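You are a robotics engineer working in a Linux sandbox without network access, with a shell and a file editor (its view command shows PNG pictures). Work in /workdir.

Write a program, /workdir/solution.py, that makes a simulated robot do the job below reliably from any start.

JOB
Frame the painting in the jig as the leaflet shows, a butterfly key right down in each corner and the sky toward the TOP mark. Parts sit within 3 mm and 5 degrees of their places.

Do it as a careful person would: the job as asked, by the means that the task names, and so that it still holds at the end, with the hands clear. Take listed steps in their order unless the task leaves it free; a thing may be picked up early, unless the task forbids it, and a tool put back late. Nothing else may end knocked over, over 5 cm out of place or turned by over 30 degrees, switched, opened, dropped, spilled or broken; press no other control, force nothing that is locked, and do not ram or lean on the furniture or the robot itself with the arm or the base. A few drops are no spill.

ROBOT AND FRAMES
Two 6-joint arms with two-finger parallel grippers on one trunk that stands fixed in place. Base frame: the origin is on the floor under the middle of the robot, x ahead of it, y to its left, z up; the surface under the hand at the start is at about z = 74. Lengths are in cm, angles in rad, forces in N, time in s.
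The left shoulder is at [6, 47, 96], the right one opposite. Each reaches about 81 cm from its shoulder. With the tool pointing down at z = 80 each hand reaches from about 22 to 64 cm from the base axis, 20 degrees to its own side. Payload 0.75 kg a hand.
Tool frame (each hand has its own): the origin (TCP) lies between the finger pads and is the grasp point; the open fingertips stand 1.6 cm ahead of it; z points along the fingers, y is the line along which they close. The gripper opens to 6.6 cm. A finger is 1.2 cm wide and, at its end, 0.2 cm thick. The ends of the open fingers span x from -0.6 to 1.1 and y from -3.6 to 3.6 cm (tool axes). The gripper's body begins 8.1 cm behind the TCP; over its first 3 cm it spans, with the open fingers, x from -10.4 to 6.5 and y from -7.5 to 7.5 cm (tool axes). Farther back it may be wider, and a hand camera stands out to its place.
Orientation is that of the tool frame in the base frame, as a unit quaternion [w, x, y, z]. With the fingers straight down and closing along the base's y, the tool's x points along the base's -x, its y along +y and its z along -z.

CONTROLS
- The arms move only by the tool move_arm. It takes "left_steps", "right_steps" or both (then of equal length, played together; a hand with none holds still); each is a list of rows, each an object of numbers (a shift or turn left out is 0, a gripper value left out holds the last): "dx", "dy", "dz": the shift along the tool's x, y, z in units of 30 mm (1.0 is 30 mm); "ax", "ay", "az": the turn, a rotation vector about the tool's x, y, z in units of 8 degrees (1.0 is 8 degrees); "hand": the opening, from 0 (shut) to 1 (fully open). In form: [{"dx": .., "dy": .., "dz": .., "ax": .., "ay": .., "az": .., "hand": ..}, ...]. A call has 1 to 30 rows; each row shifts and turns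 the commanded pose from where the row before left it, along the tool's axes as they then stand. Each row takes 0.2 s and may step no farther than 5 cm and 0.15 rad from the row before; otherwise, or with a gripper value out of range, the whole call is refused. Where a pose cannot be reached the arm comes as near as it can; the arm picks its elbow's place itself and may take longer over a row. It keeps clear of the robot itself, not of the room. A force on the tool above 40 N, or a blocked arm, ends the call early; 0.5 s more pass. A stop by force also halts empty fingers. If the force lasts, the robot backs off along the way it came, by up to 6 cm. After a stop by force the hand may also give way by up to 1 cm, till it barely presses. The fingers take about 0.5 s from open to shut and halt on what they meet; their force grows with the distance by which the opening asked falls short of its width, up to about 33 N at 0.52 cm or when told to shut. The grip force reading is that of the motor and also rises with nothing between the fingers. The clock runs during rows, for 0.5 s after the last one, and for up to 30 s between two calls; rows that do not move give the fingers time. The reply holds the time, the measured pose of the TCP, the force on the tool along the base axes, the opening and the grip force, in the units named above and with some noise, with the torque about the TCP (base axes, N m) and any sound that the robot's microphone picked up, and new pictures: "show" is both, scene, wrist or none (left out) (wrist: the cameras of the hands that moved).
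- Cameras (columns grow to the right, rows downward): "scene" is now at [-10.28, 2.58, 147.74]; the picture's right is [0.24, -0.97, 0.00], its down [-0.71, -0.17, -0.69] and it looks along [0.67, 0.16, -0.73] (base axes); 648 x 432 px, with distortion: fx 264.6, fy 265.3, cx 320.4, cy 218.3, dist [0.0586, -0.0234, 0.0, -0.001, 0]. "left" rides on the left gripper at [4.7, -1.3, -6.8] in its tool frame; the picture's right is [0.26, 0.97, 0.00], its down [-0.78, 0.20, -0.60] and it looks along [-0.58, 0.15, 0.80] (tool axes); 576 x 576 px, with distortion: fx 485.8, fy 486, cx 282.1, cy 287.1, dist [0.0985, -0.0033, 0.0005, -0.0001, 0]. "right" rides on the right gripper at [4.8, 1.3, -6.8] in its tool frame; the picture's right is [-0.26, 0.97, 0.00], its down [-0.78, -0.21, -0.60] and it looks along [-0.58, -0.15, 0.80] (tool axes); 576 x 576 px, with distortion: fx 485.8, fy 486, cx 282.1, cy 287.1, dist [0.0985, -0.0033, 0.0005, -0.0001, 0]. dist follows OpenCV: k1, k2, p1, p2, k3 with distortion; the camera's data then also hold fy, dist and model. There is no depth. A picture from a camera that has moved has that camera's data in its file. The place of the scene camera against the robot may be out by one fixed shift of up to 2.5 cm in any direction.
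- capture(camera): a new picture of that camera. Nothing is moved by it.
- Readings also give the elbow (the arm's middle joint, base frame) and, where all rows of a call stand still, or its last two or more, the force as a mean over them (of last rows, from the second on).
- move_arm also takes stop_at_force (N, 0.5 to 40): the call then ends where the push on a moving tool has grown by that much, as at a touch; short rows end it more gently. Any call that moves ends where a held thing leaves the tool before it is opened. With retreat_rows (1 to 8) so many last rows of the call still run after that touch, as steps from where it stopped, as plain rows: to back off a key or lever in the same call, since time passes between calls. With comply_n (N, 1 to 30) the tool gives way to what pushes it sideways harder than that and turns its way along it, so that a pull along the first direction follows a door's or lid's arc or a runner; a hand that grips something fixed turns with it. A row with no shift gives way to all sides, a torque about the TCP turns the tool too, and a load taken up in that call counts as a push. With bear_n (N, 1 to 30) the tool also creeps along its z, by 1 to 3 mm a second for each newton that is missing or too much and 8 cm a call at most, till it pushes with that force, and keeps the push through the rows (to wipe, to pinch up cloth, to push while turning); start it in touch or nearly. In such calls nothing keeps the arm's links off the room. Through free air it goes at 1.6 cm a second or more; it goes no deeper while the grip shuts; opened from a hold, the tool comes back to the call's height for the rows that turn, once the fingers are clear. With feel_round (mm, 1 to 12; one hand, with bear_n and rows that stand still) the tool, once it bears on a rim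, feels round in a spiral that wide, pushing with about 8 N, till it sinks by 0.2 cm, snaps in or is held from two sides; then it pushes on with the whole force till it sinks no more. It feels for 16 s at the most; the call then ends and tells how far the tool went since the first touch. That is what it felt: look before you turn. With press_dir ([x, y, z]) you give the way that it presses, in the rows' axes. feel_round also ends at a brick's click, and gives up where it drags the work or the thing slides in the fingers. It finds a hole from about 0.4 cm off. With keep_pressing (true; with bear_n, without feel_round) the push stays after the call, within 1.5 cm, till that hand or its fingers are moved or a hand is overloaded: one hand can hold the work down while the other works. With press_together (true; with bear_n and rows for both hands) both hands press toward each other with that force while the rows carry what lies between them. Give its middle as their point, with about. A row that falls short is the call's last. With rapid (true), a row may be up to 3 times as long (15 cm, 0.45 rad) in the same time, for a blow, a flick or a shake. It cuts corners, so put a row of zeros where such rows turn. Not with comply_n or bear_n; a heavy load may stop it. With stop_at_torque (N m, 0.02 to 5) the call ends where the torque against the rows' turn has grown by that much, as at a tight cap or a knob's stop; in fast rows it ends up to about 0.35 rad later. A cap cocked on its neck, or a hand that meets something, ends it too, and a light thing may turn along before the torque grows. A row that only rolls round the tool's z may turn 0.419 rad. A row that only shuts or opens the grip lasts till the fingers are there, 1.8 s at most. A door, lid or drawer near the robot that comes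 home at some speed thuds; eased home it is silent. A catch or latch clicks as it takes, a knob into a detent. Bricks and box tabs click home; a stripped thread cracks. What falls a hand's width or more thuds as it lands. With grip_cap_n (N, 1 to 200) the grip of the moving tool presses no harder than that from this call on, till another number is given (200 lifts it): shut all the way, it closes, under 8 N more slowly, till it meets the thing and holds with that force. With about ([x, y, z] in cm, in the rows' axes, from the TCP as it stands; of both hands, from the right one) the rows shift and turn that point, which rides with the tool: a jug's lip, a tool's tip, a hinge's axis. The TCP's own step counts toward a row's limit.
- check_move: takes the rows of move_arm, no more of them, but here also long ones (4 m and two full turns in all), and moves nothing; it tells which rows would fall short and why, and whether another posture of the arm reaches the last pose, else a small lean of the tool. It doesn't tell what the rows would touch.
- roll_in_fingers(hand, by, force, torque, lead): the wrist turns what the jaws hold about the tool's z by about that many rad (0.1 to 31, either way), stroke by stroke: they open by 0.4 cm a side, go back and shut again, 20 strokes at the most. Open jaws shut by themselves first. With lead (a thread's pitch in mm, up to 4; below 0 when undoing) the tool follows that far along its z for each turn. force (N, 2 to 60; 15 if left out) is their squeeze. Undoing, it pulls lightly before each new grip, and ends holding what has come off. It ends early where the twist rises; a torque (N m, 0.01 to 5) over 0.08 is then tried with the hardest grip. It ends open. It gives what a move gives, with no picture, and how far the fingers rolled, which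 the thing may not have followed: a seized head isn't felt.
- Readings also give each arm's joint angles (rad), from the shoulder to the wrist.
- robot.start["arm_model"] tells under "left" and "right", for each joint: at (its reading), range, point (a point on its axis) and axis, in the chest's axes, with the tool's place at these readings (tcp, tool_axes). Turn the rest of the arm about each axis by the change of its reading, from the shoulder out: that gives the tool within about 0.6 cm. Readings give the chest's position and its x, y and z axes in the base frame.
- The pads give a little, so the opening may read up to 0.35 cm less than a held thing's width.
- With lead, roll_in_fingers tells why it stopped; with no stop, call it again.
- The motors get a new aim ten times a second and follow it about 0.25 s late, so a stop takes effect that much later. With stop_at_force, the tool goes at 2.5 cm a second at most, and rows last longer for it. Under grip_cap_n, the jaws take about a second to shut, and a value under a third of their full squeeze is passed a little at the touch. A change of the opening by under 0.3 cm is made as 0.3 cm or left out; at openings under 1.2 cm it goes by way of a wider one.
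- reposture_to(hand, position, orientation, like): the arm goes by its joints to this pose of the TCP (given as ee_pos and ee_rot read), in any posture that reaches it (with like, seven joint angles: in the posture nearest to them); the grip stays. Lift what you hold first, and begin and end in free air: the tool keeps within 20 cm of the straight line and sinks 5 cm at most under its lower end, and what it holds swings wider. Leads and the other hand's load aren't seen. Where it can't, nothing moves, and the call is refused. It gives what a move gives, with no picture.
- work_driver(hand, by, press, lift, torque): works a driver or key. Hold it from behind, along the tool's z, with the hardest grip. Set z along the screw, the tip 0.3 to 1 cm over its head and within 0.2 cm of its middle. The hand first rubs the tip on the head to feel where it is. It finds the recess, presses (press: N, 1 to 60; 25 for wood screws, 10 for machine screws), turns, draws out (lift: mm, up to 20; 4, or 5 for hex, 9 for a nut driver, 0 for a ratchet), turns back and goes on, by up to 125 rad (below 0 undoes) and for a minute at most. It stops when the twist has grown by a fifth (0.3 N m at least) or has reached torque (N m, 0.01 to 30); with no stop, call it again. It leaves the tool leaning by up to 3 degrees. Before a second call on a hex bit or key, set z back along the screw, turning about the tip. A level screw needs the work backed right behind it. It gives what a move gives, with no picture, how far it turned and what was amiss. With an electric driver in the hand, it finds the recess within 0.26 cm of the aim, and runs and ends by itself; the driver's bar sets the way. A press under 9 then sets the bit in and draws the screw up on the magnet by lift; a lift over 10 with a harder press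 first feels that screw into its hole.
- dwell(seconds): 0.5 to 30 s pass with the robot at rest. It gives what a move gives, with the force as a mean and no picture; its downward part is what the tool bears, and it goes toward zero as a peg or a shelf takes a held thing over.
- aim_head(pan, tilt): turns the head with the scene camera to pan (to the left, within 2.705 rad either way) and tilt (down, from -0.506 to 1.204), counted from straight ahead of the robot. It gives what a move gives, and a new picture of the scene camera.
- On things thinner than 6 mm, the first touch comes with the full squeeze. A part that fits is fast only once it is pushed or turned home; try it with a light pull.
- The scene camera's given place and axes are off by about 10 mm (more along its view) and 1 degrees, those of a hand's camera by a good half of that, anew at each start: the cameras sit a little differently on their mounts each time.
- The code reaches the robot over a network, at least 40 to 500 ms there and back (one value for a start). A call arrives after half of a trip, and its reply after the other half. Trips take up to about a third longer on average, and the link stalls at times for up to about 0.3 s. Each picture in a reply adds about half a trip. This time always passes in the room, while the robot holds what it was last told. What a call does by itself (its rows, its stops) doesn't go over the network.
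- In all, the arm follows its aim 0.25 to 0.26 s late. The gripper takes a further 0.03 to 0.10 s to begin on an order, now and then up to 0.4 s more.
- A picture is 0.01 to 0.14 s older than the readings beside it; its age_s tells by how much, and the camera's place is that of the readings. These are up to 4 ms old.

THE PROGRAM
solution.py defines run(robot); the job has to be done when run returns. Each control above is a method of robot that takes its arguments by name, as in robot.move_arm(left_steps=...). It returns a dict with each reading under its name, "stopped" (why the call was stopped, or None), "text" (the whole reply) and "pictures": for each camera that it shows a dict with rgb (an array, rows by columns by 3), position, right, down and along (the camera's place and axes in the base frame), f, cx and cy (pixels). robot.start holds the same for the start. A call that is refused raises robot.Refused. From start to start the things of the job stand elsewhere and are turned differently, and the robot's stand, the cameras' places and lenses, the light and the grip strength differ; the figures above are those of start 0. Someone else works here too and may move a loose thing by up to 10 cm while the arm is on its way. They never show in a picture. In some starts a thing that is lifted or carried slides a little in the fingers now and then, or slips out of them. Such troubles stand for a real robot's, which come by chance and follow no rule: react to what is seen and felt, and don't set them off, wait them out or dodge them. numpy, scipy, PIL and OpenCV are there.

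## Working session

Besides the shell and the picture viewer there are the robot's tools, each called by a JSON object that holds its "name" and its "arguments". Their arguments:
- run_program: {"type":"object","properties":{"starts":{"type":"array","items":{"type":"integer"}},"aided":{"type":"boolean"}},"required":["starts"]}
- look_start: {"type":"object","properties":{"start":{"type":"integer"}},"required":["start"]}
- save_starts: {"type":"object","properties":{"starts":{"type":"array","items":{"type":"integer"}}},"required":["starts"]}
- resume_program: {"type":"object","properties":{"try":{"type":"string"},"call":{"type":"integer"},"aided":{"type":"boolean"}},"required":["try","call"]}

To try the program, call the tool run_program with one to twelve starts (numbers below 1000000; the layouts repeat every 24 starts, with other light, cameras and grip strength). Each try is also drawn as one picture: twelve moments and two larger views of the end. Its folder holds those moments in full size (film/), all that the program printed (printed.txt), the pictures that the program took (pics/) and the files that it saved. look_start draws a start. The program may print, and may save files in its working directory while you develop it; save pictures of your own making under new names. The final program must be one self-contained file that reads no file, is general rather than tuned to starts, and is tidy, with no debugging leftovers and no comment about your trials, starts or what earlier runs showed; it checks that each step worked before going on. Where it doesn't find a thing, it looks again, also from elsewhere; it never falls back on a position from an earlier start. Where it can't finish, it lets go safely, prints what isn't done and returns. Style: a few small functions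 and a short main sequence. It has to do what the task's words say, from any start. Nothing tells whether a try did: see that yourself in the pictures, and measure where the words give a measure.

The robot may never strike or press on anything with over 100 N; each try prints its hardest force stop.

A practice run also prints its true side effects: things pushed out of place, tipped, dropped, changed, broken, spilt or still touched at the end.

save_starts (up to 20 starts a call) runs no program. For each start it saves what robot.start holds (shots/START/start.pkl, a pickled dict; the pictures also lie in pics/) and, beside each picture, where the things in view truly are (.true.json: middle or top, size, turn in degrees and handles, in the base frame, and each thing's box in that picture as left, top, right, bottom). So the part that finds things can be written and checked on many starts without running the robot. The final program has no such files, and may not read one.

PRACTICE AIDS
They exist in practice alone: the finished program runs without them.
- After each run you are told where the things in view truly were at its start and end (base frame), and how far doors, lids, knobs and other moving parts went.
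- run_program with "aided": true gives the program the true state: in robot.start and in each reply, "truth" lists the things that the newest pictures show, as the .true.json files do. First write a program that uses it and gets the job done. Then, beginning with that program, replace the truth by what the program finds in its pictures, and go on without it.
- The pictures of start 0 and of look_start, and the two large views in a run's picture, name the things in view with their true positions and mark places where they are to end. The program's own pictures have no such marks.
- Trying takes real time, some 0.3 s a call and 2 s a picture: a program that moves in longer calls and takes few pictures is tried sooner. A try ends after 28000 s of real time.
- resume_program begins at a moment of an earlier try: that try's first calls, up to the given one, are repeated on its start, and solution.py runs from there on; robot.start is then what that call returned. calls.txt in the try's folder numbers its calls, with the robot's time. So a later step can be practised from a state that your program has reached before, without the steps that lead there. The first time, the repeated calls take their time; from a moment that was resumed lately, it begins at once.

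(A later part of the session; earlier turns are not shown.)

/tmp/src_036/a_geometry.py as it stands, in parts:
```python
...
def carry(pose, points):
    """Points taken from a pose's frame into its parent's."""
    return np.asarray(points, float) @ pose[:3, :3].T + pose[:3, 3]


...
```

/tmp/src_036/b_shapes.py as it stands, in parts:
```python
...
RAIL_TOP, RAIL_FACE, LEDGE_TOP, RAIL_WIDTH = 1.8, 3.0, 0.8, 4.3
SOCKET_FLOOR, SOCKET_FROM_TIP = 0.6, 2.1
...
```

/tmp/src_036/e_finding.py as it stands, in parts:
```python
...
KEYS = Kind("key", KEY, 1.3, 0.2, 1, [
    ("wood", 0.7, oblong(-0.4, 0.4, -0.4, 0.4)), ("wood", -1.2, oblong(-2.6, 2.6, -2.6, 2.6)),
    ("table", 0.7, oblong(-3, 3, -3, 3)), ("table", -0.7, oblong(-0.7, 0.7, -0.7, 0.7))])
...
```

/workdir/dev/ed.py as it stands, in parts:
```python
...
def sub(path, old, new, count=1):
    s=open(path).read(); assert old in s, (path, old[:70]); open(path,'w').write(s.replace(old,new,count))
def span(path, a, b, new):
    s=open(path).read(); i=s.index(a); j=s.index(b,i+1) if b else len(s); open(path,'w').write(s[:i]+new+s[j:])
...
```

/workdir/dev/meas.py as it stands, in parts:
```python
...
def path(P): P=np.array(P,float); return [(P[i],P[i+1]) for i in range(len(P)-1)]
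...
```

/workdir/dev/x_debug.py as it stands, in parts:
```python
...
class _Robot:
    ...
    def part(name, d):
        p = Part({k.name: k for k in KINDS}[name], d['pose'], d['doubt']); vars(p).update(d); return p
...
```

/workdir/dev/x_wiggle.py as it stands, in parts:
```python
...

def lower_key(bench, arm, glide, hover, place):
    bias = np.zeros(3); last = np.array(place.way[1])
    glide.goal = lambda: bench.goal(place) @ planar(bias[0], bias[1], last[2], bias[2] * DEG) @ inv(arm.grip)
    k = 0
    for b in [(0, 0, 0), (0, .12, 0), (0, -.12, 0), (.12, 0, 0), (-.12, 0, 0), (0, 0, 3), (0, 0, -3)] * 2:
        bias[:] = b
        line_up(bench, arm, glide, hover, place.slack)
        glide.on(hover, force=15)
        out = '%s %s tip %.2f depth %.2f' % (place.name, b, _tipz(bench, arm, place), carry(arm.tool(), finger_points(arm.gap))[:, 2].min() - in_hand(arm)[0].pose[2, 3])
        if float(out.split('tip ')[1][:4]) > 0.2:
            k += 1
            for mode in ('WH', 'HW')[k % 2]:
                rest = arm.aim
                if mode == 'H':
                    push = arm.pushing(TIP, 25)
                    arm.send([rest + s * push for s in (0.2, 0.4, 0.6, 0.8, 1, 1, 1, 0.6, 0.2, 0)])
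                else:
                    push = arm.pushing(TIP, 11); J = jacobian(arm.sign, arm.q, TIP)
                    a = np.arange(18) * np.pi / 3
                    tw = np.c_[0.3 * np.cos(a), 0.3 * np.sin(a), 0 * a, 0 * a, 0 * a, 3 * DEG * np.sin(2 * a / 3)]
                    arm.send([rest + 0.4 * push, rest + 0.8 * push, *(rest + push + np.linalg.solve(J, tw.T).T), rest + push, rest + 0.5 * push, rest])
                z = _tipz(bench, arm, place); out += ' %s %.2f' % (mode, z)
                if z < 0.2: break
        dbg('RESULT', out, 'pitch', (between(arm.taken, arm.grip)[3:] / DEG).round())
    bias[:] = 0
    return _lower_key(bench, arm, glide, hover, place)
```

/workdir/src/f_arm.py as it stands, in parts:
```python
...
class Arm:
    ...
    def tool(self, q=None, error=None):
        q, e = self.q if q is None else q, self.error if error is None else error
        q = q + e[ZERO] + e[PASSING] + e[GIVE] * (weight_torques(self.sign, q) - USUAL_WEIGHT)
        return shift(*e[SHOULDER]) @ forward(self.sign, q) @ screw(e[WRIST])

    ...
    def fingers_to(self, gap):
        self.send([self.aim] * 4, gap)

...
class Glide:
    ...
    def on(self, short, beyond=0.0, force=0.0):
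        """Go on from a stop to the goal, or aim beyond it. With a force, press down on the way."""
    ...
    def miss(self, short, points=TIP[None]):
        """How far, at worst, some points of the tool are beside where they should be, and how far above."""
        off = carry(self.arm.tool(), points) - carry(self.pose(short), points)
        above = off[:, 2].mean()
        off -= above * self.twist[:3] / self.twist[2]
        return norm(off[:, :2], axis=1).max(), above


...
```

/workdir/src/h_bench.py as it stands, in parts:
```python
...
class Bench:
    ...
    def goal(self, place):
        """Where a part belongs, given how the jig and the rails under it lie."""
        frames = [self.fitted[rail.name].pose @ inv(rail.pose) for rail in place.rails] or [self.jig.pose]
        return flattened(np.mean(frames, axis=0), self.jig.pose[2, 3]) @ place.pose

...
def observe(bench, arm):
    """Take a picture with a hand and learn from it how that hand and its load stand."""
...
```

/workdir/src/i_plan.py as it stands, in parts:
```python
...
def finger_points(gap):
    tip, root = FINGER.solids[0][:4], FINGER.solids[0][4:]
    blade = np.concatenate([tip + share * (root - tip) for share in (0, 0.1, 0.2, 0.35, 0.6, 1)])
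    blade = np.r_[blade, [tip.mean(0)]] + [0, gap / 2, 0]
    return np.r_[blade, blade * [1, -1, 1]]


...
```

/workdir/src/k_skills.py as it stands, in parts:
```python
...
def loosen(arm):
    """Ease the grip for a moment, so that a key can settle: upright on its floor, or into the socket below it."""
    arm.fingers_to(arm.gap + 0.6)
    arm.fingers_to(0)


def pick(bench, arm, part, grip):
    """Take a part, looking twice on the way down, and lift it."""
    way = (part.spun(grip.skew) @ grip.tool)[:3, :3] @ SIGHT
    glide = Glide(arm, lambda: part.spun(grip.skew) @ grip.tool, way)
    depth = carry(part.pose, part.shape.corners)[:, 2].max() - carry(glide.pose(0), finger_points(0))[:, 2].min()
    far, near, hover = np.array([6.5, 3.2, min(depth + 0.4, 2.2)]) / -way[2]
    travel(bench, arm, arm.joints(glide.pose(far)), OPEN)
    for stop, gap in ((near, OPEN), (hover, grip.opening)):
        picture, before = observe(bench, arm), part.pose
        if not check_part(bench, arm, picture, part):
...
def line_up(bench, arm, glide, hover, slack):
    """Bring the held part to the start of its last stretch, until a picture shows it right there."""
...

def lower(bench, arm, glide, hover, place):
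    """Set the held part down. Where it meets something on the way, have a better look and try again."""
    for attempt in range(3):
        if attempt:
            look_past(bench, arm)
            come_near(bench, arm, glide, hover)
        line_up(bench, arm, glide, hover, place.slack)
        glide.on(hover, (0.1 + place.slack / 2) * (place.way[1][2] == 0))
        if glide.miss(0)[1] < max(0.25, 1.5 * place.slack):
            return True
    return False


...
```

```bash
cd /workdir; cat src/i_plan.py
```

```text
# ---------------------------------------------------------------- room for the hand

BODY = np.array([(x, y, -8.1) for x in (-2.5, 2.5) for y in (-7.5, -4, 0, 4, 7.5)]
                + [(x, y, z) for y in (-3, 0, 3) for x, z in (
                    (3.6, -4.85), (6.5, -6), (6.5, -8.5), (-6, -8.6), (-10.1, -9.6), (-10.4, -11.1))]
                + [(4.5 * np.cos(a), 4.5 * np.sin(a), z) for z in (-13, -17, -21) for a in np.arange(6) * np.pi / 3])
STAND = np.array([18.0, 85.5])  # the robot keeps its hands ahead of this x or above this z
SPARE = np.array([0.07, 0.04, 0.07, 0.07, 0.07, 0.07])  # kept free at the ends of each joint's range
LIFT = np.array([0, -1, 0, 0, 1, 0]) / 55  # joint turns that raise the tool by about 1 cm


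def finger_points(gap):
    tip, root = FINGER.solids[0][:4], FINGER.solids[0][4:]
    blade = np.concatenate([tip + share * (root - tip) for share in (0, 0.1, 0.2, 0.35, 0.6, 1)])
    blade = np.r_[blade, [tip.mean(0)]] + [0, gap / 2, 0]
    return np.r_[blade, blade * [1, -1, 1]]


def carry_all(poses, points):
    return points @ poses[..., :3, :3].swapaxes(-1, -2) + poses[..., None, :3, 3]


def over(heights, tools, points):
    """For each tool pose, the least height of some points of the tool over a map."""
    placed = carry_all(tools, points)
    return (placed[..., 2] - lookup(heights, placed)).min(-1)


def arm_over(heights, arm, q, tools):
    """The least height of the forearm over a map, or the hand's distance from the robot's stand if that is less."""
    joints = links(arm.sign, q)
    elbow, wrist = joints[2][..., :3, 3] + arm.error[SHOULDER], tools[..., :3, 3] - HAND * tools[..., :3, 2]
    line = wrist[..., None, :] + np.linspace(0, 1, 9)[:, None] * (elbow - wrist)[..., None, :]
    forearm = np.concatenate([line + side for side in ([3, 0, -4], [0, 3, -4], [0, -3, -4])], -2)
    hand = carry_all(joints[-1], np.r_[BODY, finger_points(OPEN)[::3]])
    return np.minimum((forearm[..., 2] - lookup(heights, forearm)).min(-1), (hand[..., ::2] - STAND).max(-1).min(-1))


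def awkwardness(arm, room, tools, gap):
    """How hard each tool pose is to reach and how cramped it is; infinite where it cannot be had."""
    tight, easy, wide = room
    q = arm.rough_joints(tools)
    possible = within_limits(q, SPARE) & (q[..., 2] > 0.45) & (q[..., 4] > 0.35)
    q, tools, blades = q[possible], tools[possible], finger_points(gap)
    body, roomy = (np.minimum(over(heights, tools, BODY), arm_over(heights, arm, q, tools)) for heights in (tight, wide))
    cost = (np.maximum(0.85 - q[:, 2], 0) * 7 + np.maximum(0.7 - q[:, 4], 0) * 5 + np.maximum(np.abs(q[:, 5]) - 2.75, 0) * 15
            + np.maximum(q[:, 1] - 1.14, 0) * 40 + np.clip(2 - roomy, 0, 2) + 5 * (roomy < 0.3)
            + 1.5 * (over(easy, tools, blades) < 0.05))
    costs = np.full(possible.shape, np.inf)
    costs[possible] = np.where((body > 0.8) & (over(tight, tools, blades) > 0.05), cost, np.inf)
    return costs


def park_pose(arm):
    return inverse(arm.sign, shift(26, 50 * arm.sign, 102) @ pointing(0, 0))


def travel(bench, arm, q, gap=None):
    """Go to joint readings, lifted as far as things on the way ask for, with the other arm parked."""
    for other in bench.arms:
        if other is not arm and np.abs(other.q - park_pose(other)).max() > 0.1:
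            route(bench, other, park_pose(other))
    route(bench, arm, q, gap)


def route(bench, arm, q, gap=None):
    tight, _, wide = bench.room()
    points = np.r_[BODY, finger_points(arm.gap), finger_points(arm.gap if gap is None else gap)]
    if arm.held:
        points = np.r_[points, carry(arm.grip, arm.held.shape.points[::8])]

    def risk(stops):
        if not within_limits(stops[1:3]).all():
            return np.inf
        path = np.concatenate([np.linspace(a, b, n) for a, b, n in zip(stops, stops[1:], (4, 40, 4))])
        tools = arm.rough_tools(path)
        near = np.minimum(over(wide, tools, points), arm_over(wide, arm, path, tools))
        return (np.clip(1.5 - near[4:-4], 0, 4).sum() + 10 * np.clip(-over(tight, tools, points), 0, 2).sum()
                + 0.03 * (norm(stops[1] - stops[0]) + norm(stops[3] - stops[2])) / norm(LIFT))

    lifts = (0, 2, 4, 7, 11, 16, 24)
    stops = min((np.array([arm.q, arm.q + up * LIFT, q + down * LIFT, q]) for up in lifts for down in lifts), key=risk)
    arm.follow([stops[i] for i in (1, 2, 3) if (stops[i] != stops[i - 1]).any()], 3.0 if arm.held else 4.2, gap)


def vantage(bench, point, distance, arms, unlike=None):
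    """An arm and joint readings from which its camera has a good view of a point, else a poorer one."""
    room = bench.room()
    roomy = cv2.dilate(room[2], disc(4 / CELL))
    for farther, steepest in ((1, 10), (1.2, 20), (1.45, 30), (1.8, 30)):
        headings, tilts = (v.ravel() * DEG for v in np.meshgrid(range(0, 360, 20), range(-30, steepest + 1, 10)))
        choices = []
        for arm in arms:
            target = carry(arm.mount @ turn(0, 7 * DEG), [0, 0, distance * farther])
            tools = shift(*point) @ pointing(headings, tilts) @ shift(*-target)
            q = np.nan_to_num(arm.rough_joints(tools))
            costs = awkwardness(arm, room, tools, OPEN) + (tilts / DEG + 30) / 25 + 0.3 * np.abs(q - arm.q).sum(1)
            costs += 0.3 * np.clip(8 - over(roomy, tools, np.r_[BODY, finger_points(OPEN)]), 0, 10)
            if unlike is not None:
                costs += 4 * np.maximum(1 - np.abs(q - unlike).max(1) / 1.3, 0)
            choices.append((costs.min(), arm, q[costs.argmin()]))
        cost, arm, q = min(choices, key=lambda choice: choice[0])
        if np.isfinite(cost):
            return arm, q
    raise Trouble("no hand gets a view of that spot")


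# ---------------------------------------------------------------- grips and routes

# The tool's pose in the part's frame, the width gripped, the opening on the way in, what speaks against it,
# and the rotation vector by which the closing fingers first turn the part.
SQUARE = np.zeros(3)
Grip = namedtuple("Grip", "tool width opening cost skew", defaults=[SQUARE])
SIGHT = np.array([-0.29, 0, 0.96])  # coming in along this axis of the tool, the camera keeps its target in view


TILTS = (-40, -35, -30, -24, -18, -10, 0, 10, 20, 28, 35)


def grips_across(middle, offsets, width, opening, cost=0.0, tilts=TILTS, roll=0):
    """Grips that close along the y axis of a pose, the lower corners of the fingertips level with it."""
    grips = []
    for x, flip, tilt in itertools.product(offsets, (0, np.pi), tilts):
        lean = tilt * DEG
        tool = (middle @ shift(x) @ turn(0, roll * DEG) @ planar(0, 0, 0.5 * abs(np.sin(lean)), flip)
                @ shift(0.7 * np.tan(lean) - 0.06) @ pointing(0, lean) @ shift(*-TIP))
        grips.append(Grip(tool, width, opening, cost + (tilt / 32) ** 2 + max(tilt + 10, 0) / 14 + abs(x) / 4))
    return grips


def key_grips():
    """Grips across the waist and across the ends: deep ones, and ones that leave the foot free for the socket.

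    At some tilts the latter give a poor view of the key, or a poor hold on it when it is pushed.
    """
    grips = []
    for yaw, width, opening, cost, good in ((0, 1.05, 2.4, 0.7, TILTS[5:]), (np.pi / 2, 2.17, 3.3, 0, TILTS[4:-1])):
        poor = [tilt for tilt in TILTS if tilt not in good]
        for depth, extra, tilts in ((0.5, 0, (-45, *TILTS, 40, 45)), (0.72, 0.1, good), (0.72, 3 + 6 * cost, poor)):
            grips += grips_across(planar(0, 0, depth, yaw), (0,), width, opening, cost + extra, tilts)
    return grips


GRIPS = {RAILS.name: grips_across(shift(0, 1.5, 1.0), (-4.6, -1.4, 0, 1.4, 4.6), RAIL_FACE, 4.1)
         + grips_across(shift(0, 1.5, 0.78), (-1.4, 0, 1.4), 3.1, 4.6, 10, TILTS[1:9], 16)
         + grips_across(shift(0, 1.5, 1.17), (-1.4, 0, 1.4), 3.05, 4.4, 10, TILTS[1:9], -8),
         KEYS.name: key_grips(),
         BARNS.name: grips_across(shift(z=1.1), (-3, -1.5, 0, 1.5, 3), 5.85, OPEN),
         SPRUCES.name: grips_across(shift(z=1.48), (-1.5, 0, 1.5), 5.85, OPEN)}
ALL_ROUND = [Grip(shift(*KEY.middle) @ axes @ turn(2, flip) @ turn(1, angle * DEG) @ shift(*-TIP - (0, 0, short)),
                  width, width + 1.2, 6 * short + 2 * (width < 2))
             for axes, width in ((turn(2, np.pi / 2), 2.17), (np.eye(4), 1.1), (turn(0, np.pi / 2), KEY_HEIGHT))
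             for flip in (0, np.pi) for angle in range(0, 360, 10) for short in (0, 0.35)]


def grips_all_round(key):
    """Grips on a key in whatever posture: across its ends, its waist or its faces, from any side that is up."""
    uprights = key.pose[2, :3] @ np.array([grip.tool[:3, :3] for grip in ALL_ROUND])
    return [grip._replace(cost=grip.cost + 8 * (1 + down + abs(roll)))
            for grip, (_, roll, down) in zip(ALL_ROUND, uprights) if down < -0.7]


def skewed(grips, skew):
    return [grip._replace(skew=skew, opening=grip.opening + 2 * norm(skew)) for grip in grips]


def backed_off(tools, rise):
    """Tool poses drawn back along the line of sight until they are higher by `rise`."""
    way = tools[..., :3, :3] @ SIGHT
    moved = tools.copy()
    moved[..., :3, 3] += way * rise / way[..., 2:]
    return moved


def picking_costs(arm, room, pose, grips):
    costs = np.zeros(len(grips))
    for opening in {grip.opening for grip in grips}:
        some = np.array([grip.opening == opening for grip in grips])
        tools = pose @ np.array([grip.tool for grip in grips])[some]
        lows = [tools, backed_off(tools, 1), backed_off(tools, 2), shift(z=3) @ tools]
        costs[some] = np.maximum(awkwardness(arm, room, np.array(lows), opening).max(0),
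                                 awkwardness(arm, room, np.array([backed_off(tools, r) for r in (3.2, 6.5)]), OPEN).max(0))
    return costs


def putting_costs(arm, room, pose, way, grips):
    costs = np.zeros(len(grips))
    stops = np.array([shift(z=3.3) @ pose @ shift(*way[0]), pose @ shift(*way[0]), pose @ shift(*way[1])])
    for width in {grip.width for grip in grips}:
        some = np.array([grip.width == width for grip in grips])
        tools = stops[:, None] @ np.array([grip.tool for grip in grips])[some]
        costs[some] = awkwardness(arm, room, tools, width + 0.6).max(0)
    return costs


def variants(place):
    """Ways to put a part down at its place, each with what speaks against it.

    A key goes in either way round. The top rail may lie askew, with one tip near its corner, to be pushed home.
    """
    ways = [(0, place)]
    if place.kind is KEYS:
        ways.append((0, place._replace(pose=place.pose @ turn(2, np.pi))))
    if place is TOP or place is BOTTOM:
        for end, angle in itertools.product((1, -1), (12, 17, 22, 27, 32)):
            askew = shift(end * (HALF - 0.3), 0.35) @ turn(2, -end * angle * DEG) @ shift(-end * HALF)
            ways.append((1.5 + angle / 12, straight_down(place._replace(pose=place.pose @ askew))))
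    return ways


def stopovers(bench, part, room, posture=np.eye(4)):
    """Free spots on the table where a part can be put down, in random order, each with what speaks against it."""
    posture = part.shape.lowered(posture, 0)
    spots = np.array([planar(x, y, TABLE, yaw * DEG) for x in np.arange(27, 66, 2.0)
                      for y in np.arange(-36, 37, 2.0) for yaw in range(0, 360, 15)])
    outline = carry(posture, np.r_[part.shape.points[::10], part.shape.corners]) * [1, 1, 0]
    inland = CELL * cv2.distanceTransform(bench.extent.astype(np.uint8), cv2.DIST_L2, 3)
    free = np.maximum(cv2.dilate(room[1], disc(0.75 / CELL)), 99 * (inland < 4))
    spots = spots[over(free, spots, outline[::4]) > -0.1]
    spots = RANDOM.permutation(spots[over(free, spots, outline) > -0.1])[:600]
    costs = 0.25 * np.maximum(12 - lookup(inland, spots[:, :3, 3]), 0) + 0.04 * norm(spots[:, :3, 3] - part.middle(), axis=1)
    return [(cost, straight_down(Place("table", part.kind, pose, None, 0, ())))
            for cost, pose in zip(costs, inv(bench.jig.pose) @ spots @ posture)]


def rightings(key):
    """Postures in which to put a key down, and what speaks against each. It tips back the last bit by itself."""
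    up = key.pose[2, :3]
    axis, sense = (1, -np.sign(up[0])) if abs(up[0]) > abs(up[1]) + 0.3 else (0, 1 if up[1] > 0 else -1)
    return [(cost, turn(axis, sense * angle * DEG)) for cost, angle in ((0, 0), (1, 15), (20, 90), (21, 105), (40, 180))]


DETOUR = 2.0  # what speaks against putting a part down on the way


def own_costs(bench, grips):
    """What speaks against each grip of an arm. After repeated setbacks chance has a say, so that others get a turn."""
    chance = 2 * np.clip(bench.setbacks[bench.unfilled()[0].name] - 1, 0, 4)
    return np.array([grip.cost for grip in grips]) + chance * (RANDOM.random(len(grips)) + RANDOM.random())


def legs(bench, part, place, detours, skew=SQUARE):
    """Possible next legs of a part's way, straight home or by way of the table, as (cost, part, arm, grip, place)."""
    grips, room = skewed(GRIPS[part.kind.name], skew), bench.room(without=part)
    picks, puts = [], []
    for arm in bench.arms:
        own = own_costs(bench, grips)
        picks.append(own + picking_costs(arm, room, part.spun(skew), grips))
        ways = [(extra + putting_costs(arm, room, bench.goal(way), way.way, grips), way) for extra, way in variants(place)]
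        puts.append(own + np.min([costs for costs, _ in ways], axis=0))
        for costs, way in ways * (not skew.any()):
            yield (picks[-1] + costs).min(), part, arm, grips[(picks[-1] + costs).argmin()], way
    for extra, stop in stopovers(bench, part, room)[:detours * np.isfinite(np.min(picks))]:
        pose = bench.goal(stop)
        second = min((costs + picking_costs(arm, room, pose, grips)).min() for arm, costs in zip(bench.arms, puts))
        for arm, pick_costs in zip(bench.arms, picks):
            first = pick_costs + putting_costs(arm, room, pose, stop.way, grips)
            yield first.min() + second + extra + DETOUR, part, arm, grips[first.argmin()], stop


def righting_cost(bench, room, pose):
    """How hard it is to take a key, once it rests, by a grip that lets the hand turn it toward upright."""
    key = Part(KEYS, KEY.resting(pose, TABLE), SEEN)
    grips = sorted(grips_all_round(key), key=lambda grip: grip.tool[2, 2])
    grips = [grip for grip in grips if grip.tool[2, 2] < grips[0].tool[2, 2] + 0.05]
    return min(picking_costs(arm, room, key.pose, grips).min() for arm in bench.arms)


def righting_legs(bench, key, skew):
    """Legs that bring a key which has fallen to a free spot on the table, and nearer to upright."""
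    room, grips = bench.room(without=key), skewed(grips_all_round(key), skew)
    for arm in bench.arms:
        picks = own_costs(bench, grips) + picking_costs(arm, room, key.spun(skew), grips)
        usable, picks = list(itertools.compress(grips, np.isfinite(picks))), picks[np.isfinite(picks)]
        for leaning, posture in rightings(key) if usable else ():
            for extra, stop in stopovers(bench, key, room, posture)[:200]:
                costs = picks + putting_costs(arm, room, bench.goal(stop), stop.way, usable)
                if np.isfinite(costs.min()):
                    onward = righting_cost(bench, room, bench.goal(stop))
                    yield costs.min() + leaning + extra + onward, key, arm, usable[costs.argmin()], stop


def uprighting(part):
    return Rotation.align_vectors([[0, 0, 1]], [part.pose[:3, 2]])[0].as_rotvec()


def plan(bench, parts, place):
    """The part, arm, grip and place of the best next leg, or None. A key may be taken askew, if need be."""
    def best(options, good_enough=np.inf):
        cost, *leg = min(itertools.chain(*options), key=lambda leg: leg[0], default=[np.inf])
        return leg if cost < good_enough else None

    goal = Body(place.kind.shape, bench.goal(place))
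    parts = [part for part in parts if not overlaps(goal, [b for b in bench.loose if b is not part and not b.on_table()])]
    upright = [part for part in parts if part.pose[2, 2] > (0.93 if part.kind is KEYS else 0)]
    keys = [part for part in parts if part.kind is KEYS]
    leg = best((legs(bench, part, place, 0) for part in upright), 7)
    for skew in np.outer([0, 12, -12, 24, -24, 35, -35, 45] if keys else [0], [0, 0, DEG]):
        leg = (leg or best(legs(bench, part, place, 250, skew) for part in upright)
               or best(righting_legs(bench, key, skew) for key in keys))
    return leg or best(legs(bench, key, place, 250, uprighting(key)) for key in keys if 0.5 < key.pose[2, 2] < 0.99)


def set_aside(bench, arm):
    """A free spot on the table nearby where an arm can put down what it holds: flat, or else leaning a little."""
    part, = in_hand(arm)
    room, grip = bench.room(), Grip(inv(arm.grip), arm.gap, OPEN, 0)
    plumb = np.cross(grip.tool[:3, 2], (0, 0, -1))
    leanings = [(50 * share, screw(np.r_[0, 0, 0, share * plumb])) for share in (0, 0.3, 0.6, 1)]
    choices = [(leaning + extra + putting_costs(arm, room, bench.goal(stop), stop.way, [grip])[0], stop)
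               for leaning, posture in leanings + rightings(part)[1:] * (part.kind is KEYS)
               for extra, stop in stopovers(bench, part, room, posture)]
    return min(choices, key=lambda choice: choice[0])[1]
```

```bash
cd /workdir; f=runs/039_start152; sed -n "700,735p" $f/log.txt | sed 's/  */ /g' | cut -c1-190; sed -n 265,280p $f/calls.txt | cut -c1-200
```

```text
 [262] =check_part True (34.76 -3.99 74.00 y-0.5 t0.0)
 [263] =to l 1.8 off [ 0.1 -0.01 0.02] [-0.2 0. 0. ] F[-3. 8. 1.]
 [264] learn_height 0.10
 [264] =learn_height 0.02 F[-5.4, 9.4, 8.6]
 [267] =to l 1.8 off [-0. 0.12 -0.06] [0.1 0. 0. ] F[-3. 6. 1.]
 [268] =align JRRRRK pic268 s0.69 n537 d[ 0.04 -0.08 -0.04] r[-0.1 -0. -0. ]
 [268] =align J pic268 s0.49 n224 d[-0.11 -0.09 -0.03] r[ 0.4 0. -0.2]
 [268] =align R pic268 s0.74 n183 d[0. 0.03 0.03] r[-0.1 -0.1 0. ]
 [268] =align R pic268 s0.93 n111 d[ 0.03 -0.01 0.03] r[-0.2 0.2 0.2]
 [268] =align R pic268 s0.61 n24 d[0.04 0.04 0.06] r[-0. -0.1 0.1]
 [268] =align R pic268 s0.73 n184 d[0.01 0.03 0. ] r[0. 0. 0.1]
 [268] =align R pic268 s0.87 n109 d[ 0.12 -0.01 0. ] r[0. 0. 0.2]
 [268] =align R pic268 s0.55 n21 d[0. 0.05 0. ] r[0. 0. 0.1]
 [268] =align K pic268 s0.67 n182 d[ 0.11 -0.03 0.06] r[-0. 0.1 0.2]
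 [268] =check_part True (34.89 -4.02 74.00 y-0.3 t0.0)
 [270] =to l 1.8 off [-0.15 -0.04 0.05] [ 0. 0.1 -0.1] F[-3. 8. 2.]
 [270] on l 1.8 off [-0.15 -0.04 0.05] [ 0. 0.1 -0.1] F[-3. 8. 2.]
 [271] =on l 0.0 off [-0.12 -0.03 -0.06] [ 0.1 0. -0. ] F[-4. 7. 1.]
 [272] STOP stopped in row 1 (left hand): the force on the tool passed its limit at 40 N (the readings are from after the stop); the commanded pose is now the measured one ['stops so far: 1,
 [273] TROUBLE the left arm was stopped: stopped in row 1 (left hand): the force on the tool passed its limit at 40 N (the readings are from after the stop); the commanded pose is now the me
[273] #### fill top left key t=547 real=645
[274] pick left key (34.89 -4.02 74.00 y-0.3 t0.0) tilt 28 x 0.3 w 1.1 h 1.0
 [275] =route l q[ 1.35 0.86 1.07 -0.62 1.13 1.52] miss [-4. -4. 4. -4. -3. 5.]
 [276] =align JRRRRK pic276 s0.56 n1117 d[ 0.07 -0.01 0.02] r[-0.2 -0.1 0.1]
 [276] =align J pic276 s0.58 n439 d[-0.03 -0.01 0.09] r[ 0. -0.1 -0.1]
 [276] =align R pic276 s0.76 n147 d[-0.01 -0.02 -0.04] r[-0. 0.1 -0.1]
 [276] =align R pic276 s0.89 n158 d[-0.02 0. -0.05] r[ 0. 0.2 -0. ]
 [276] =align R pic276 s0.71 n76 d[-0.03 -0.03 -0.01] r[0. 0. 0.]
 [276] =align R pic276 s0.67 n129 d[ 0.03 0.01 -0.01] r[-0. -0. 0.1]
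 [276] =align R pic276 s0.66 n201 d[-0.01 -0.02 0. ] r[ 0. 0. -0.]
 [276] =align R pic276 s0.85 n236 d[-0.11 0.02 0. ] r[ 0. 0. -0.1]
 [276] =align R pic276 s0.64 n94 d[-0.03 -0.03 0. ] r[0. 0. 0.]
 [276] =align R pic276 s0.66 n126 d[0. 0.02 0. ] r[0. 0. 0.]
 [276] =align K pic276 s0.23 n113 d[ 1. -0.33 0.05] r[-0. -0.1 -0.5]
 [276] =check_part False (34.89 -4.02 74.00 y-0.3 t0.0)
 [276] TROUBLE the key is not where it was
265 534.3 s move_arm
266 535.7 s move_arm
267 537.7 s move_arm
268 537.7 s capture
269 540.4 s move_arm
270 542.4 s move_arm
271 545.0 s move_arm
272 545.9 s move_arm
273 546.7 s reposture_to
274 548.6 s move_arm
275 550.8 s move_arm
276 550.9 s capture
277 556.5 s move_arm
278 556.6 s capture
279 566.4 s move_arm
280 570.7 s move_arm
```

```bash
cd /workdir; cat src/j_search.py; cat src/e_finding.py; cat src/g_maps.py
```

```text
# ---------------------------------------------------------------- searching

KINDS = (BARNS, SPRUCES, RAILS, KEYS)
LIKELY = {BARNS.name: 0.45, SPRUCES.name: 0.42, RAILS.name: 0.55, KEYS.name: 0.45}  # least score of a hint
TURNS = {RAILS.name: (np.eye(4), shift(y=3.8) @ turn(2, np.pi)), KEYS.name: turn(2, np.arange(6) * 30 * DEG)}
LYING = [turn(2, yaw * DEG) @ turn(axis, np.pi / 2) for axis in (0, 1) for yaw in range(0, 360, 15)]
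RISEN = [shift(z=rise) for rise in (0, 0.5, 1)]
LEANING = [shift(z=1) @ turn(axis, sense * angle * DEG) for sense in (1, -1)
           for axis, angle in ((0, 14), (0, 28), (0, 42), (1, 14), (1, 28))]
ANYHOW = [*LYING, *turn(2, np.arange(12) * 15 * DEG),
          *(screw(np.r_[0, 0, 0, spin]) for spin in Rotation.random(300, random_state=1).as_rotvec())]


def round_about(point, reach):
    return point[0] - reach, point[0] + reach, point[1] - reach, point[1] + reach


def quartered(count):
    """The jig given some quarter turns about the middle of its plate."""
    return shift(0.9) @ turn(2, count * np.pi / 2) @ shift(-0.9)


def find_jig(picture, area, extent):
    """The jig's pose as a picture shows it, or None."""
    guess = spot(picture, JIGS, area, extent, floor=TABLE + PLATE, most=1)[0][1]
    tries = []
    for pose in (guess @ quartered(count) for count in range(4)):
        modes = np.r_[wobble(pose, [0.8, 0.8, 0], [0, 0, 3 * DEG]), wobble(picture.pose, 1.0, 1.2 * DEG)]
        fit = align([(picture, [Body(JIG, pose)], [])], modes)
        tries.append((fit.score + 0.04 * pose[0, 0], fit, pose))
    _, fit, pose = max(tries, key=lambda t: t[0])
    return fit.motion @ pose if matches(fit, 0.3) else None


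def head_picture(bench):
    for arm in bench.arms:
        route(bench, arm, park_pose(arm))
    picture = Picture(bench.robot.aim_head(pan=0.0, tilt=0.85)["pictures"]["scene"])
    picture.pose = bench.head_fix @ picture.pose
    return picture


def survey(bench, picture):
    """Note from the head's picture where parts seem to lie and what else stands about."""
    bench.loose = [part for part in bench.loose if part.doubt <= SEEN]
    bench.extent = area = table_extent(picture)
    for kind in KINDS:
        if kind is KEYS:
            bench.obstacles = obstacle_heights(picture, bench.extent, bench.bodies())
            area = area & (bench.obstacles < TABLE + 0.5)
        for _ in range(bench.missing(kind) + 2 * (kind is KEYS and bench.missing(kind) > 0)):
            score, pose = spot(picture, kind, WORKTOP, area, bench.bodies(), most=1)[0]
            if score > LIKELY[kind.name]:
                bench.loose.append(Part(kind, pose, GLIMPSED))


def meet_jig(bench, arm):
    """Let an arm learn from two or more views of the jig where it stands toward it."""
    views, last = 0, None
    for _ in range(6):
        last = vantage(bench, bench.jig.pose[:3, 3], 36 - 8 * (views > 0), [arm], last)[1]
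        travel(bench, arm, last, OPEN)
        picture = arm.look()
        picture.blank(fingers(arm.tool(), arm.gap))
        if not views:
            seen = find_jig(picture, round_about(bench.jig.pose[:2, 3], 12), bench.extent | True)
            if seen is None:
                continue
            count = round(wrap(yaw_of(seen) - yaw_of(bench.jig.pose)) / (np.pi / 2))
            bench.jig = Body(JIG, bench.jig.pose @ quartered(count))
            arm.learn(picture, align_from(picture, bench.jig, seen))
        check_hand(bench, arm, picture)
        views += picture.anchored
        if views == 2:
            return
    raise DeadEnd(f"the {arm.side} hand does not make out the jig")


def align_from(picture, body, seen):
    """The fit of a body that is known to show at about some other pose."""
    fit = align([(picture, [Body(body.shape, seen)], [])], wobble(seen, 0.2, 0.5 * DEG))
    return fit._replace(motion=fit.motion @ seen @ inv(body.pose), weight=fit.weight / 100)


def get_bearings(bench):
    for arm in bench.arms:
        arm.regain()
        arm.find_mount()
    for _ in range(3):
        picture = head_picture(bench)
        seen = find_jig(picture, WORKTOP, table_extent(picture))
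        if seen is not None:
            break
    else:
        raise DeadEnd("the jig is not to be seen")
    bench.jig = Body(JIG, flattened(seen, TABLE + PLATE))
    bench.head_fix = bench.jig.pose @ inv(seen)
    picture.pose = bench.head_fix @ picture.pose
    survey(bench, picture)
    for arm in bench.arms:
        meet_jig(bench, arm)


def key_guesses(picture, middle, ways, most, spreads=()):
    """Those of some ways for a key to lie near a point that fit a picture's edges best, each at its best spot.

    For each of the spreads, the best ways so far are varied by angles of that size.
    """
    steps = np.array(list(itertools.product(range(-20, 21, 2), repeat=2)))

    def rated(way):
        pose = shift(*middle) @ way @ shift(*-KEY.middle)
        outline = Outline(picture, [Body(KEY, pose)], [], np.eye(4))
        merits = picture.edge_sum(picture.project(outline.points) + steps[:, None], outline.bins, 2)
        there = picture.on_plane(picture.project(middle) + steps[merits.argmax()], middle[2])[0]
        return merits.max() / (len(outline.points) + 10), way, shift(*there - middle) @ pose

    def best(ways, count):
        return sorted(map(rated, ways), key=lambda rating: -rating[0])[:count]

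    found = best(ways, 3 * most)
    for spread in spreads:
        spins = [screw(np.r_[0, 0, 0, spin]) for spin in RANDOM.normal(size=(20, 3)) * spread * DEG]
        found = [best([way, *spins @ way], 1)[0] for _, way, _ in found]
    return [pose for *_, pose in best([way for _, way, _ in found], most)]


def first_guesses(picture, part):
    """Poses on the table from which to match a part that has been spotted by its colour."""
    guesses = [part.pose @ start for start in TURNS.get(part.kind.name, [np.eye(4)])]
    if part.kind is KEYS:
        guesses += [KEY.lowered(pose, TABLE) for pose in key_guesses(picture, part.middle(), LYING, 3)]
    return guesses


def look_at(bench, point, distance, unlike=None):
    arm, q = vantage(bench, point, distance, bench.arms, unlike)
    travel(bench, arm, q, OPEN)
    return arm, observe(bench, arm)


def note_parts(bench, arm, picture, area):
    """Note afresh all parts that lie on the table in full view."""
    def in_view(part):
        return in_sight(picture, part, 12) > 0.8

    bench.loose = [part for part in bench.loose if not in_view(part)
                   or part.doubt <= SEEN and (not part.on_table() or check_part(bench, arm, picture, part))]
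    for kind in KINDS:
        known = bench.known()
        for score, pose in spot(picture, kind, area, bench.extent, known, most=4):
            part = Part(kind, pose, 1.0)
            if score > 0.8 * LIKELY[kind.name] and in_view(part) and not overlaps(part, known, 0.4):
                hints = [b for b in bench.loose if b.doubt > SEEN and (overlaps(part, [b]) or overlaps(b, [part]))]
                bench.loose = [b for b in bench.loose if b not in hints]
                found = check_part(bench, arm, picture, part, first_guesses(picture, part))
                bench.loose += [part] if found else hints
                known += [part] * found


def inspect(bench, point, distance):
    """Look for parts round a spot on the table, if a hand can."""
    try:
        arm, picture = look_at(bench, (*point[:2], TABLE), distance)
    except Trouble:
        return
    note_parts(bench, arm, picture, round_about(point, 0.7 * distance))


def odd_spots(bench, picture, odd, near, most=9):
    """Points, just over whatever lies there, where a picture has most oddities."""
    odd = cv2.GaussianBlur(odd.astype(np.float32), (0, 0), 14)
    floors = raised(np.full_like(bench.obstacles, TABLE), bench.known())
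    points = np.dstack([GRID, floors + 0.7])[bench.extent & (bench.obstacles < TABLE + 0.5)]
    points = points[(np.abs(picture.project(points) - picture.size / 2) < picture.size / 2 - 20).all(1)]
    u, v = picture.project(points).round().astype(int).T
    merits = odd[v, u] / (1 + norm(points - near, axis=1) / 8)
    for _ in range(most * (len(points) > 0)):
        yield points[merits.argmax()]
        merits[norm(points - points[merits.argmax()], axis=1) < 1.8] = -1


def fallen_guesses(bench, picture, lost):
    """Sets of poses from which to match a part that has fallen: at an empty place, or anyhow and on anything."""
    kind = lost.kind
    for place in bench.unfilled():
        if place.kind is kind and set(bench.fitted) >= {rail.name for rail in place.rails}:
            if apart(bench.goal(place), lost.pose) < 6:
                yield 0.4, [bench.goal(place) @ way for way in RISEN + LEANING * (kind is KEYS)]
    if kind is KEYS:
        mask, rest = unexplained(bench, picture), copy.copy(picture)
        rest.maps = {1: picture.edge_map(1) * mask}
        odd = rest.edge_map(1).max(0) ** 2 + 0.3 * (pale_on_rails(bench, picture) & mask)
        for middle in odd_spots(bench, picture, odd, lost.middle()):
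            yield 0.8, key_guesses(rest, middle, ANYHOW, 4, (9, 4))
        return
    alike = [body for body in bench.known() if body.shape is kind.shape]
    for _, pose in spot(picture, DARK_RAILS if kind is RAILS else kind, round_about(lost.middle(), 14),
                        bench.extent, alike, TABLE + PLATE, 2):
        yield 1.0, [shift(z=rise) @ pose @ start for start in TURNS.get(kind.name, [np.eye(4)]) for rise in (0, 0.8, 1.8)]


def find_fallen(bench, lost):
    """Look from several sides for a part that has fallen, so that it is in nobody's way unseen. Tells if it shows."""
    before, last = bench.known(), None
    for distance in (20, 26, 22, 30) if lost.kind is KEYS else (28, 34, 28):
        arm, picture = look_at(bench, (*lost.middle()[:2], TABLE + PLATE), distance, last)
        note_parts(bench, arm, picture, round_about(lost.middle(), 0.7 * distance))
        for doubt, guesses in fallen_guesses(bench, picture, lost):
            part = Part(lost.kind, guesses[0], doubt)
            if bench.missing(lost.kind) > 0 and check_part(bench, arm, picture, part, guesses, flat=False):
                bench.loose.append(part)
                if not part.on_table():
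                    return True
        new = [part for part in bench.known() if part.shape is lost.shape and not any(part is b for b in before)]
        if bench.missing(lost.kind) <= 0 or any(p.pose[2, 2] < 0.9 or apart(p.pose, lost.pose) < 5 for p in new):
            return True
        last = arm.q
    return False


def follow_hints(bench, kind):
    for hint in [part for part in bench.loose if part.kind is kind and part.doubt > SEEN]:
        if hint in bench.loose and bench.missing(kind) > 0:
            bench.loose.remove(hint)
            inspect(bench, hint.middle(), 20 if kind is KEYS else 27)


def searches(bench, kind):
    """Look ever harder for a kind of part, pausing after each step: by the hints at hand, with the head, everywhere.

    A new find calls for a new survey, since the head may have taken it for an obstacle.
    """
    sweep = sorted(itertools.product((35, 51, 67), range(-36, 37, 18)), key=lambda p: norm(p - bench.lost_at[:2]))
    surveyed = None
    while sweep:
        follow_hints(bench, kind)
        yield [part for part in bench.loose if part.kind is kind and part.doubt <= SEEN]
        if surveyed is None or bench.missing(kind) < surveyed:
            surveyed = bench.missing(kind)
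            survey(bench, head_picture(bench))
        else:
            inspect(bench, sweep.pop(0), 30)
    yield [part for part in bench.loose if part.kind is kind and part.doubt <= SEEN]


def next_leg(bench, place):
    """The next leg toward filling a place. What lies in the jig or askew goes first."""
    for parts in searches(bench, place.kind):
        if leg := plan(bench, [part for part in parts if not part.on_table()], place) or plan(bench, parts, place):
            return leg
    raise DeadEnd(f"no {place.kind.name} is to be had")


# ---------------------------------------------------------------- finding things by their colours

# Colour as a multiple of the table's grey, and how far its log brightness and hue may stray.
COLOURS = {"walnut": ((0.6, 0.465, 0.4), 0.7, 0.25), "wood": ((1.4, 1.28, 1.05), 0.3, 0.22),
           "barn": ((1.33, 0.6, 0.6), 0.5, 0.45), "spruce": ((0.52, 0.74, 0.56), 0.55, 0.24),
           "lawn": ((1.08, 1.2, 0.7), 0.4, 0.25), "sky": ((1.14, 1.28, 1.4), 0.3, 0.15)}
Kind = namedtuple("Kind", "name shape height cell turns patches")


def panel_kind(motif):
    return Kind(motif + " panel", PANEL, PANEL_HEIGHT, 0.4, 24, [
        (motif, 0.55, oblong(-3, 1.5, -1.8, 1.8)), ("lawn", 0.25, oblong(-5.7, -3.8, -2.7, 2.7)),
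        ("sky", 0.2, oblong(3.8, 5.7, -2.7, 2.7))])


JIGS = Kind("jig", JIG, 0, 0.6, 48, [
    ("wood", 2.5, oblong(-11.1, 12.9, -11.1, 11.1)), ("wood", -1.9, oblong(-13.1, 14.9, -13.1, 13.1))])
RAILS = Kind("rail", RAIL, 1.3, 0.35, 36, [
    ("walnut", 1.8, [(-8.9, 0), (8.9, 0), (4.8, 4.1), (-4.8, 4.1)]),
    ("walnut", -1.5, [(-10.9, -0.9), (10.9, -0.9), (5.1, 5.0), (-5.1, 5.0)]),
    ("table", 0.5, oblong(-11, 11, -2.5, 6.5)), ("table", -0.3, oblong(-6, 6, 0.5, 3.5))])
DARK_RAILS = RAILS._replace(patches=[("dark", weight, outline) for _, weight, outline in RAILS.patches[:2]])
KEYS = Kind("key", KEY, 1.3, 0.2, 1, [
    ("wood", 0.7, oblong(-0.4, 0.4, -0.4, 0.4)), ("wood", -1.2, oblong(-2.6, 2.6, -2.6, 2.6)),
    ("table", 0.7, oblong(-3, 3, -3, 3)), ("table", -0.7, oblong(-0.7, 0.7, -0.7, 0.7))])
BARNS, SPRUCES = panel_kind("barn"), panel_kind("spruce")


def against_table(picture):
    """Log colour of each pixel over the table's, which is taken from the plain grey pixels round it."""
    colour = np.log(picture.smooth + 1)
    small = cv2.resize(colour, None, fx=0.25, fy=0.25, interpolation=cv2.INTER_AREA)
    light = small.mean(-1)
    pixels = np.stack(np.indices(light.shape)[::-1], -1) * 4 + 1.5
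    x, y, _ = picture.on_plane(pixels, TABLE).T.reshape(3, *light.shape)
    plain = (small.std(-1) < 0.085) & (light > np.log(70)) & (norm(np.gradient(light), axis=0) < 0.035)
    plain &= picture.shows(pixels, 0) & (np.abs(x - 50) < 25) & (np.abs(y - 5) < 50)
    grey = np.median(small[plain], axis=0) if plain.sum() > 30 else np.full(3, np.log(150), np.float32)
    small -= grey
    plain &= (np.abs(small.mean(-1)) < 0.25) & (small.std(-1) < 0.035)
    weight = cv2.GaussianBlur(plain.astype(np.float32), (0, 0), 7)[..., None] + 0.005
    drift = cv2.GaussianBlur(small * plain[..., None], (0, 0), 7) / weight
    return colour - grey - cv2.resize(drift, colour.shape[1::-1])


def likeness(colours, name):
    """How well (0 to 1) log colours against the table's match a named colour."""
    def match(off, brightness, hue):
        light = off.mean(-1)
        miss = (light / brightness) ** 2 + ((off - light[..., None]) ** 2).sum(-1) / hue ** 2
        return (1 / (1 + miss ** 2)).astype(np.float32)

    table = match(colours, np.where(colours.mean(-1) > 0, 0.14, 0.7), 0.1)
    if name == "table":
        return table
    if name == "dark":
        return np.clip(-0.5 - 4 * colours.mean(-1), 0, 1).astype(np.float32)
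    ratio, brightness, hue = COLOURS[name]
    return (1 - table) * match(colours - np.log(ratio), brightness, hue)


def spot(picture, kind, area, extent, known=(), floor=TABLE, most=6):
    """Likely poses of a kind of thing in an area (x0, x1, y0, y1), as (score, pose), best first.

    What lies outside the table's extent, or behind known bodies, counts neither way.
    """
    half = int(max(norm(outline, axis=1).max() for *_, outline in kind.patches) / kind.cell) + 1
    xs, ys = (np.arange(low - half * kind.cell, high + half * kind.cell, kind.cell)
              for low, high in (area[:2], area[2:]))
    grid = np.stack(np.broadcast_arrays(xs[None], ys[:, None], floor + kind.height), -1)
    pixels = picture.project(grid)
    valid = (picture.shows(pixels, 1, ~picture.silhouette(known, 1)) & lookup(extent, grid)).astype(np.float32)
    colours = cv2.remap(against_table(picture), pixels.astype(np.float32), None, cv2.INTER_LINEAR)
    maps = {colour: valid * likeness(colours, colour) for colour, *_ in kind.patches}
    yaws = np.arange(kind.turns) * 2 * np.pi / kind.turns
    scores = np.zeros((kind.turns, len(ys) - 2 * half, len(xs) - 2 * half), np.float32)
    for i, yaw in enumerate(yaws):
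        for n, (colour, weight, outline) in enumerate(kind.patches):
            corners = carry(turn(2, yaw), level(outline, 0))[:, :2] / kind.cell + half
            patch = cv2.fillConvexPoly(np.zeros((2 * half + 1,) * 2, np.float32),
                                       (corners * 16).round().astype(np.int32), 1, shift=4)
            seen, total = (cv2.matchTemplate(m, patch / patch.sum(), cv2.TM_CCORR)
                           for m in (valid, maps[colour]))
            scores[i] += weight * total / np.maximum(seen, 0.6) - (n == 0) * (seen < 0.4)
    found, best = [], scores.max(0)
    for _ in range(most):
        v, u = np.unravel_index(best.argmax(), best.shape)
        pose = planar(xs[u + half], ys[v + half], floor, yaws[scores[:, v, u].argmax()])
        found.append((best[v, u], pose))
        best[kind.shape.gap(carry(inv(pose), grid[half:-half, half:-half])) < 1.8] = -9
    return found


# ---------------------------------------------------------------- maps of the bench

CELL = 0.25
CORNER = np.array([0.0, -70.0])
GRID = np.stack(np.meshgrid(np.arange(0, 100, CELL), np.arange(-70, 70, CELL)), -1)
WORKTOP = (20, 86, -54, 56)


def disc(radius):
    return cv2.getStructuringElement(cv2.MORPH_ELLIPSE, (2 * int(round(radius)) + 1,) * 2)


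def over_grid(picture, mask, z):
    """A mask of pixels, read at each point of the grid at some height."""
    pixels = picture.project(np.dstack([GRID, np.full(GRID.shape[:2], z)]))
    return cv2.remap(mask.astype(np.uint8), pixels.astype(np.float32), None, cv2.INTER_NEAREST)


def large_patches(mask, least):
    _, labels, stats, _ = cv2.connectedComponentsWithStats(mask.astype(np.uint8), connectivity=4)
    return np.isin(labels, 1 + np.flatnonzero(stats[1:, 4] > least))


def bare_table(picture):
    """Mask of the pixels of the scene picture that show the table, with the shaded gaps between slats."""
    colours = against_table(picture)
    grey = cv2.morphologyEx((likeness(colours, "table") > 0.62).astype(np.uint8), cv2.MORPH_OPEN, disc(1))
    timber = ((colours[..., 0] - colours[..., 2] > 0.35) & (colours[..., 0] > 0)).astype(np.uint8)
    return large_patches(grey | cv2.morphologyEx(timber, cv2.MORPH_BLACKHAT, disc(5)), 1000)


def table_extent(picture):
    bare = over_grid(picture, bare_table(picture), TABLE) * (GRID[..., 0] > 22)
    box = cv2.minAreaRect(cv2.findNonZero(large_patches(bare, 0.03 * bare.sum()).astype(np.uint8)))
    return cv2.fillConvexPoly(np.zeros_like(bare), cv2.boxPoints(box).round().astype(np.int32), 1) > 0


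def obstacle_heights(picture, extent, known):
    """Heights of whatever else stands on the table.

    A thing is taken to reach as high as the picture shows no table behind the line up from its foot.
    """
    other = (~bare_table(picture) & ~picture.silhouette(known, 4)).astype(np.uint8)
    other = large_patches(cv2.morphologyEx(other, cv2.MORPH_OPEN, disc(2)), 170)
    standing = cv2.erode(extent.astype(np.uint8), disc(2 / CELL))
    heights = np.zeros(extent.shape, np.float32)
    for z in np.arange(0, 28, 0.7):
        standing &= over_grid(picture, other, TABLE + z)
        heights += 0.7 * standing
    heights = cv2.morphologyEx(heights, cv2.MORPH_OPEN, disc(2))
    heights[GRID[..., 0] < 22] = 4
    heights[norm(np.abs(GRID) - [6, 47], axis=-1) < 13] = 22
    return TABLE + cv2.dilate(heights, disc(1 / CELL))


def lookup(table, points):
    u, v = np.moveaxis(np.nan_to_num((points[..., :2] - CORNER) / CELL).round().astype(int), -1, 0)
    return table[np.clip(v, 0, table.shape[0] - 1), np.clip(u, 0, table.shape[1] - 1)]


def raised(heights, bodies):
    """A height map with some bodies added."""
    layer = np.zeros_like(heights)
    solids = [carry(body.pose, solid) for body in bodies for solid in body.shape.solids]
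    for solid in sorted(solids, key=lambda s: s[:, 2].max()):
        corners = ((solid[:, :2] - CORNER) / CELL * 16).round().astype(np.int32)
        cv2.fillConvexPoly(layer, cv2.convexHull(corners), solid[:, 2].max(), shift=4)
    return np.maximum(heights, layer)
```

```bash
cd /workdir; cp -r src /tmp/src_039; cat dev/ed.py | head -30; python3 - <<'EOF'
import sys; sys.path.insert(0,'dev')
from ed import *
sub(K, '''def pick(bench, arm, part, grip):
''', '''def close_on(arm, part, grip):
    """Shut the fingers on a part. Tells whether they hold it as planned."""
    try:
        arm.fingers_to(0)
        if part.kind is KEYS and not grip.skew.any():
            loosen(arm)
    except Trouble:
        return False
    return arm.gap > 0.6 and abs(arm.gap + 0.05 - grip.width) < 0.4 + 2 * norm(grip.skew)


def pick(bench, arm, part, grip):
''')
sub(K, '''    arm.fingers_to(0)
    if part.kind is KEYS and not grip.skew.any():
        loosen(arm)
    if arm.gap < 0.6 or abs(arm.gap + 0.05 - grip.width) > 0.4 + 2 * norm(grip.skew):
        arm.fingers_to(grip.opening)
''', '''    if not close_on(arm, part, grip):
        arm.fingers_to(grip.opening)
''')
span(K, 'def lower_key(', 'def lower(', '''def lower_key(bench, arm, glide, hover, place):
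    """Push the held key into its socket until the fingertips meet the rails. One held by its waist may drop in, too."""
    rim = bench.goal(place)[2, 3] + RAIL_TOP - SOCKET_FLOOR
    for _ in range(4):
        line_up(bench, arm, glide, hover, place.slack)
        glide.on(hover, force=15)
        observe(bench, arm)
        if carry(arm.tool(), finger_points(arm.gap))[:, 2].min() < rim + 0.2:
            return True
        if arm.gap < 1.6:
            line_up(bench, arm, glide, hover, place.slack)
            loosen(arm)
            observe(bench, arm)
            if glide.miss(0)[1] < 0.33:
                return True
    return False


''')
EOF
diff -r /tmp/src_039 src
```

```text
import os; os.chdir('/workdir')
def sub(path, old, new, count=1):
    s=open(path).read(); assert old in s, (path, old[:70]); open(path,'w').write(s.replace(old,new,count))
def span(path, a, b, new):
    s=open(path).read(); i=s.index(a); j=s.index(b,i+1) if b else len(s); open(path,'w').write(s[:i]+new+s[j:])
A,B,C,D,E_,F,G,H,I,J,K,Z=['src/'+f for f in sorted(os.listdir('src')) if f.endswith('.py')][:12]
X='dev/x_debug.py'
diff -r /tmp/src_039/k_skills.py src/k_skills.py
27a28,38
> def close_on(arm, part, grip):
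>     """Shut the fingers on a part. Tells whether they hold it as planned."""
>     try:
>         arm.fingers_to(0)
>         if part.kind is KEYS and not grip.skew.any():
>             loosen(arm)
>     except Trouble:
>         return False
>     return arm.gap > 0.6 and abs(arm.gap + 0.05 - grip.width) < 0.4 + 2 * norm(grip.skew)
> 
> 
54,57c65
<     arm.fingers_to(0)
<     if part.kind is KEYS and not grip.skew.any():
<         loosen(arm)
<     if arm.gap < 0.6 or abs(arm.gap + 0.05 - grip.width) > 0.4 + 2 * norm(grip.skew):
---
>     if not close_on(arm, part, grip):
103c111
<     """Push the held key into its socket until the fingertips meet the rails; failing that, let it drop in."""
---
>     """Push the held key into its socket until the fingertips meet the rails. One held by its waist may drop in, too."""
105c113
<     for _ in range(3):
---
>     for _ in range(4):
111,115c119,124
<         line_up(bench, arm, glide, hover, place.slack)
<         loosen(arm)
<         observe(bench, arm)
<         if glide.miss(0)[1] < 0.33:
<             return True
---
>         if arm.gap < 1.6:
>             line_up(bench, arm, glide, hover, place.slack)
>             loosen(arm)
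>             observe(bench, arm)
>             if glide.miss(0)[1] < 0.33:
>                 return True
```

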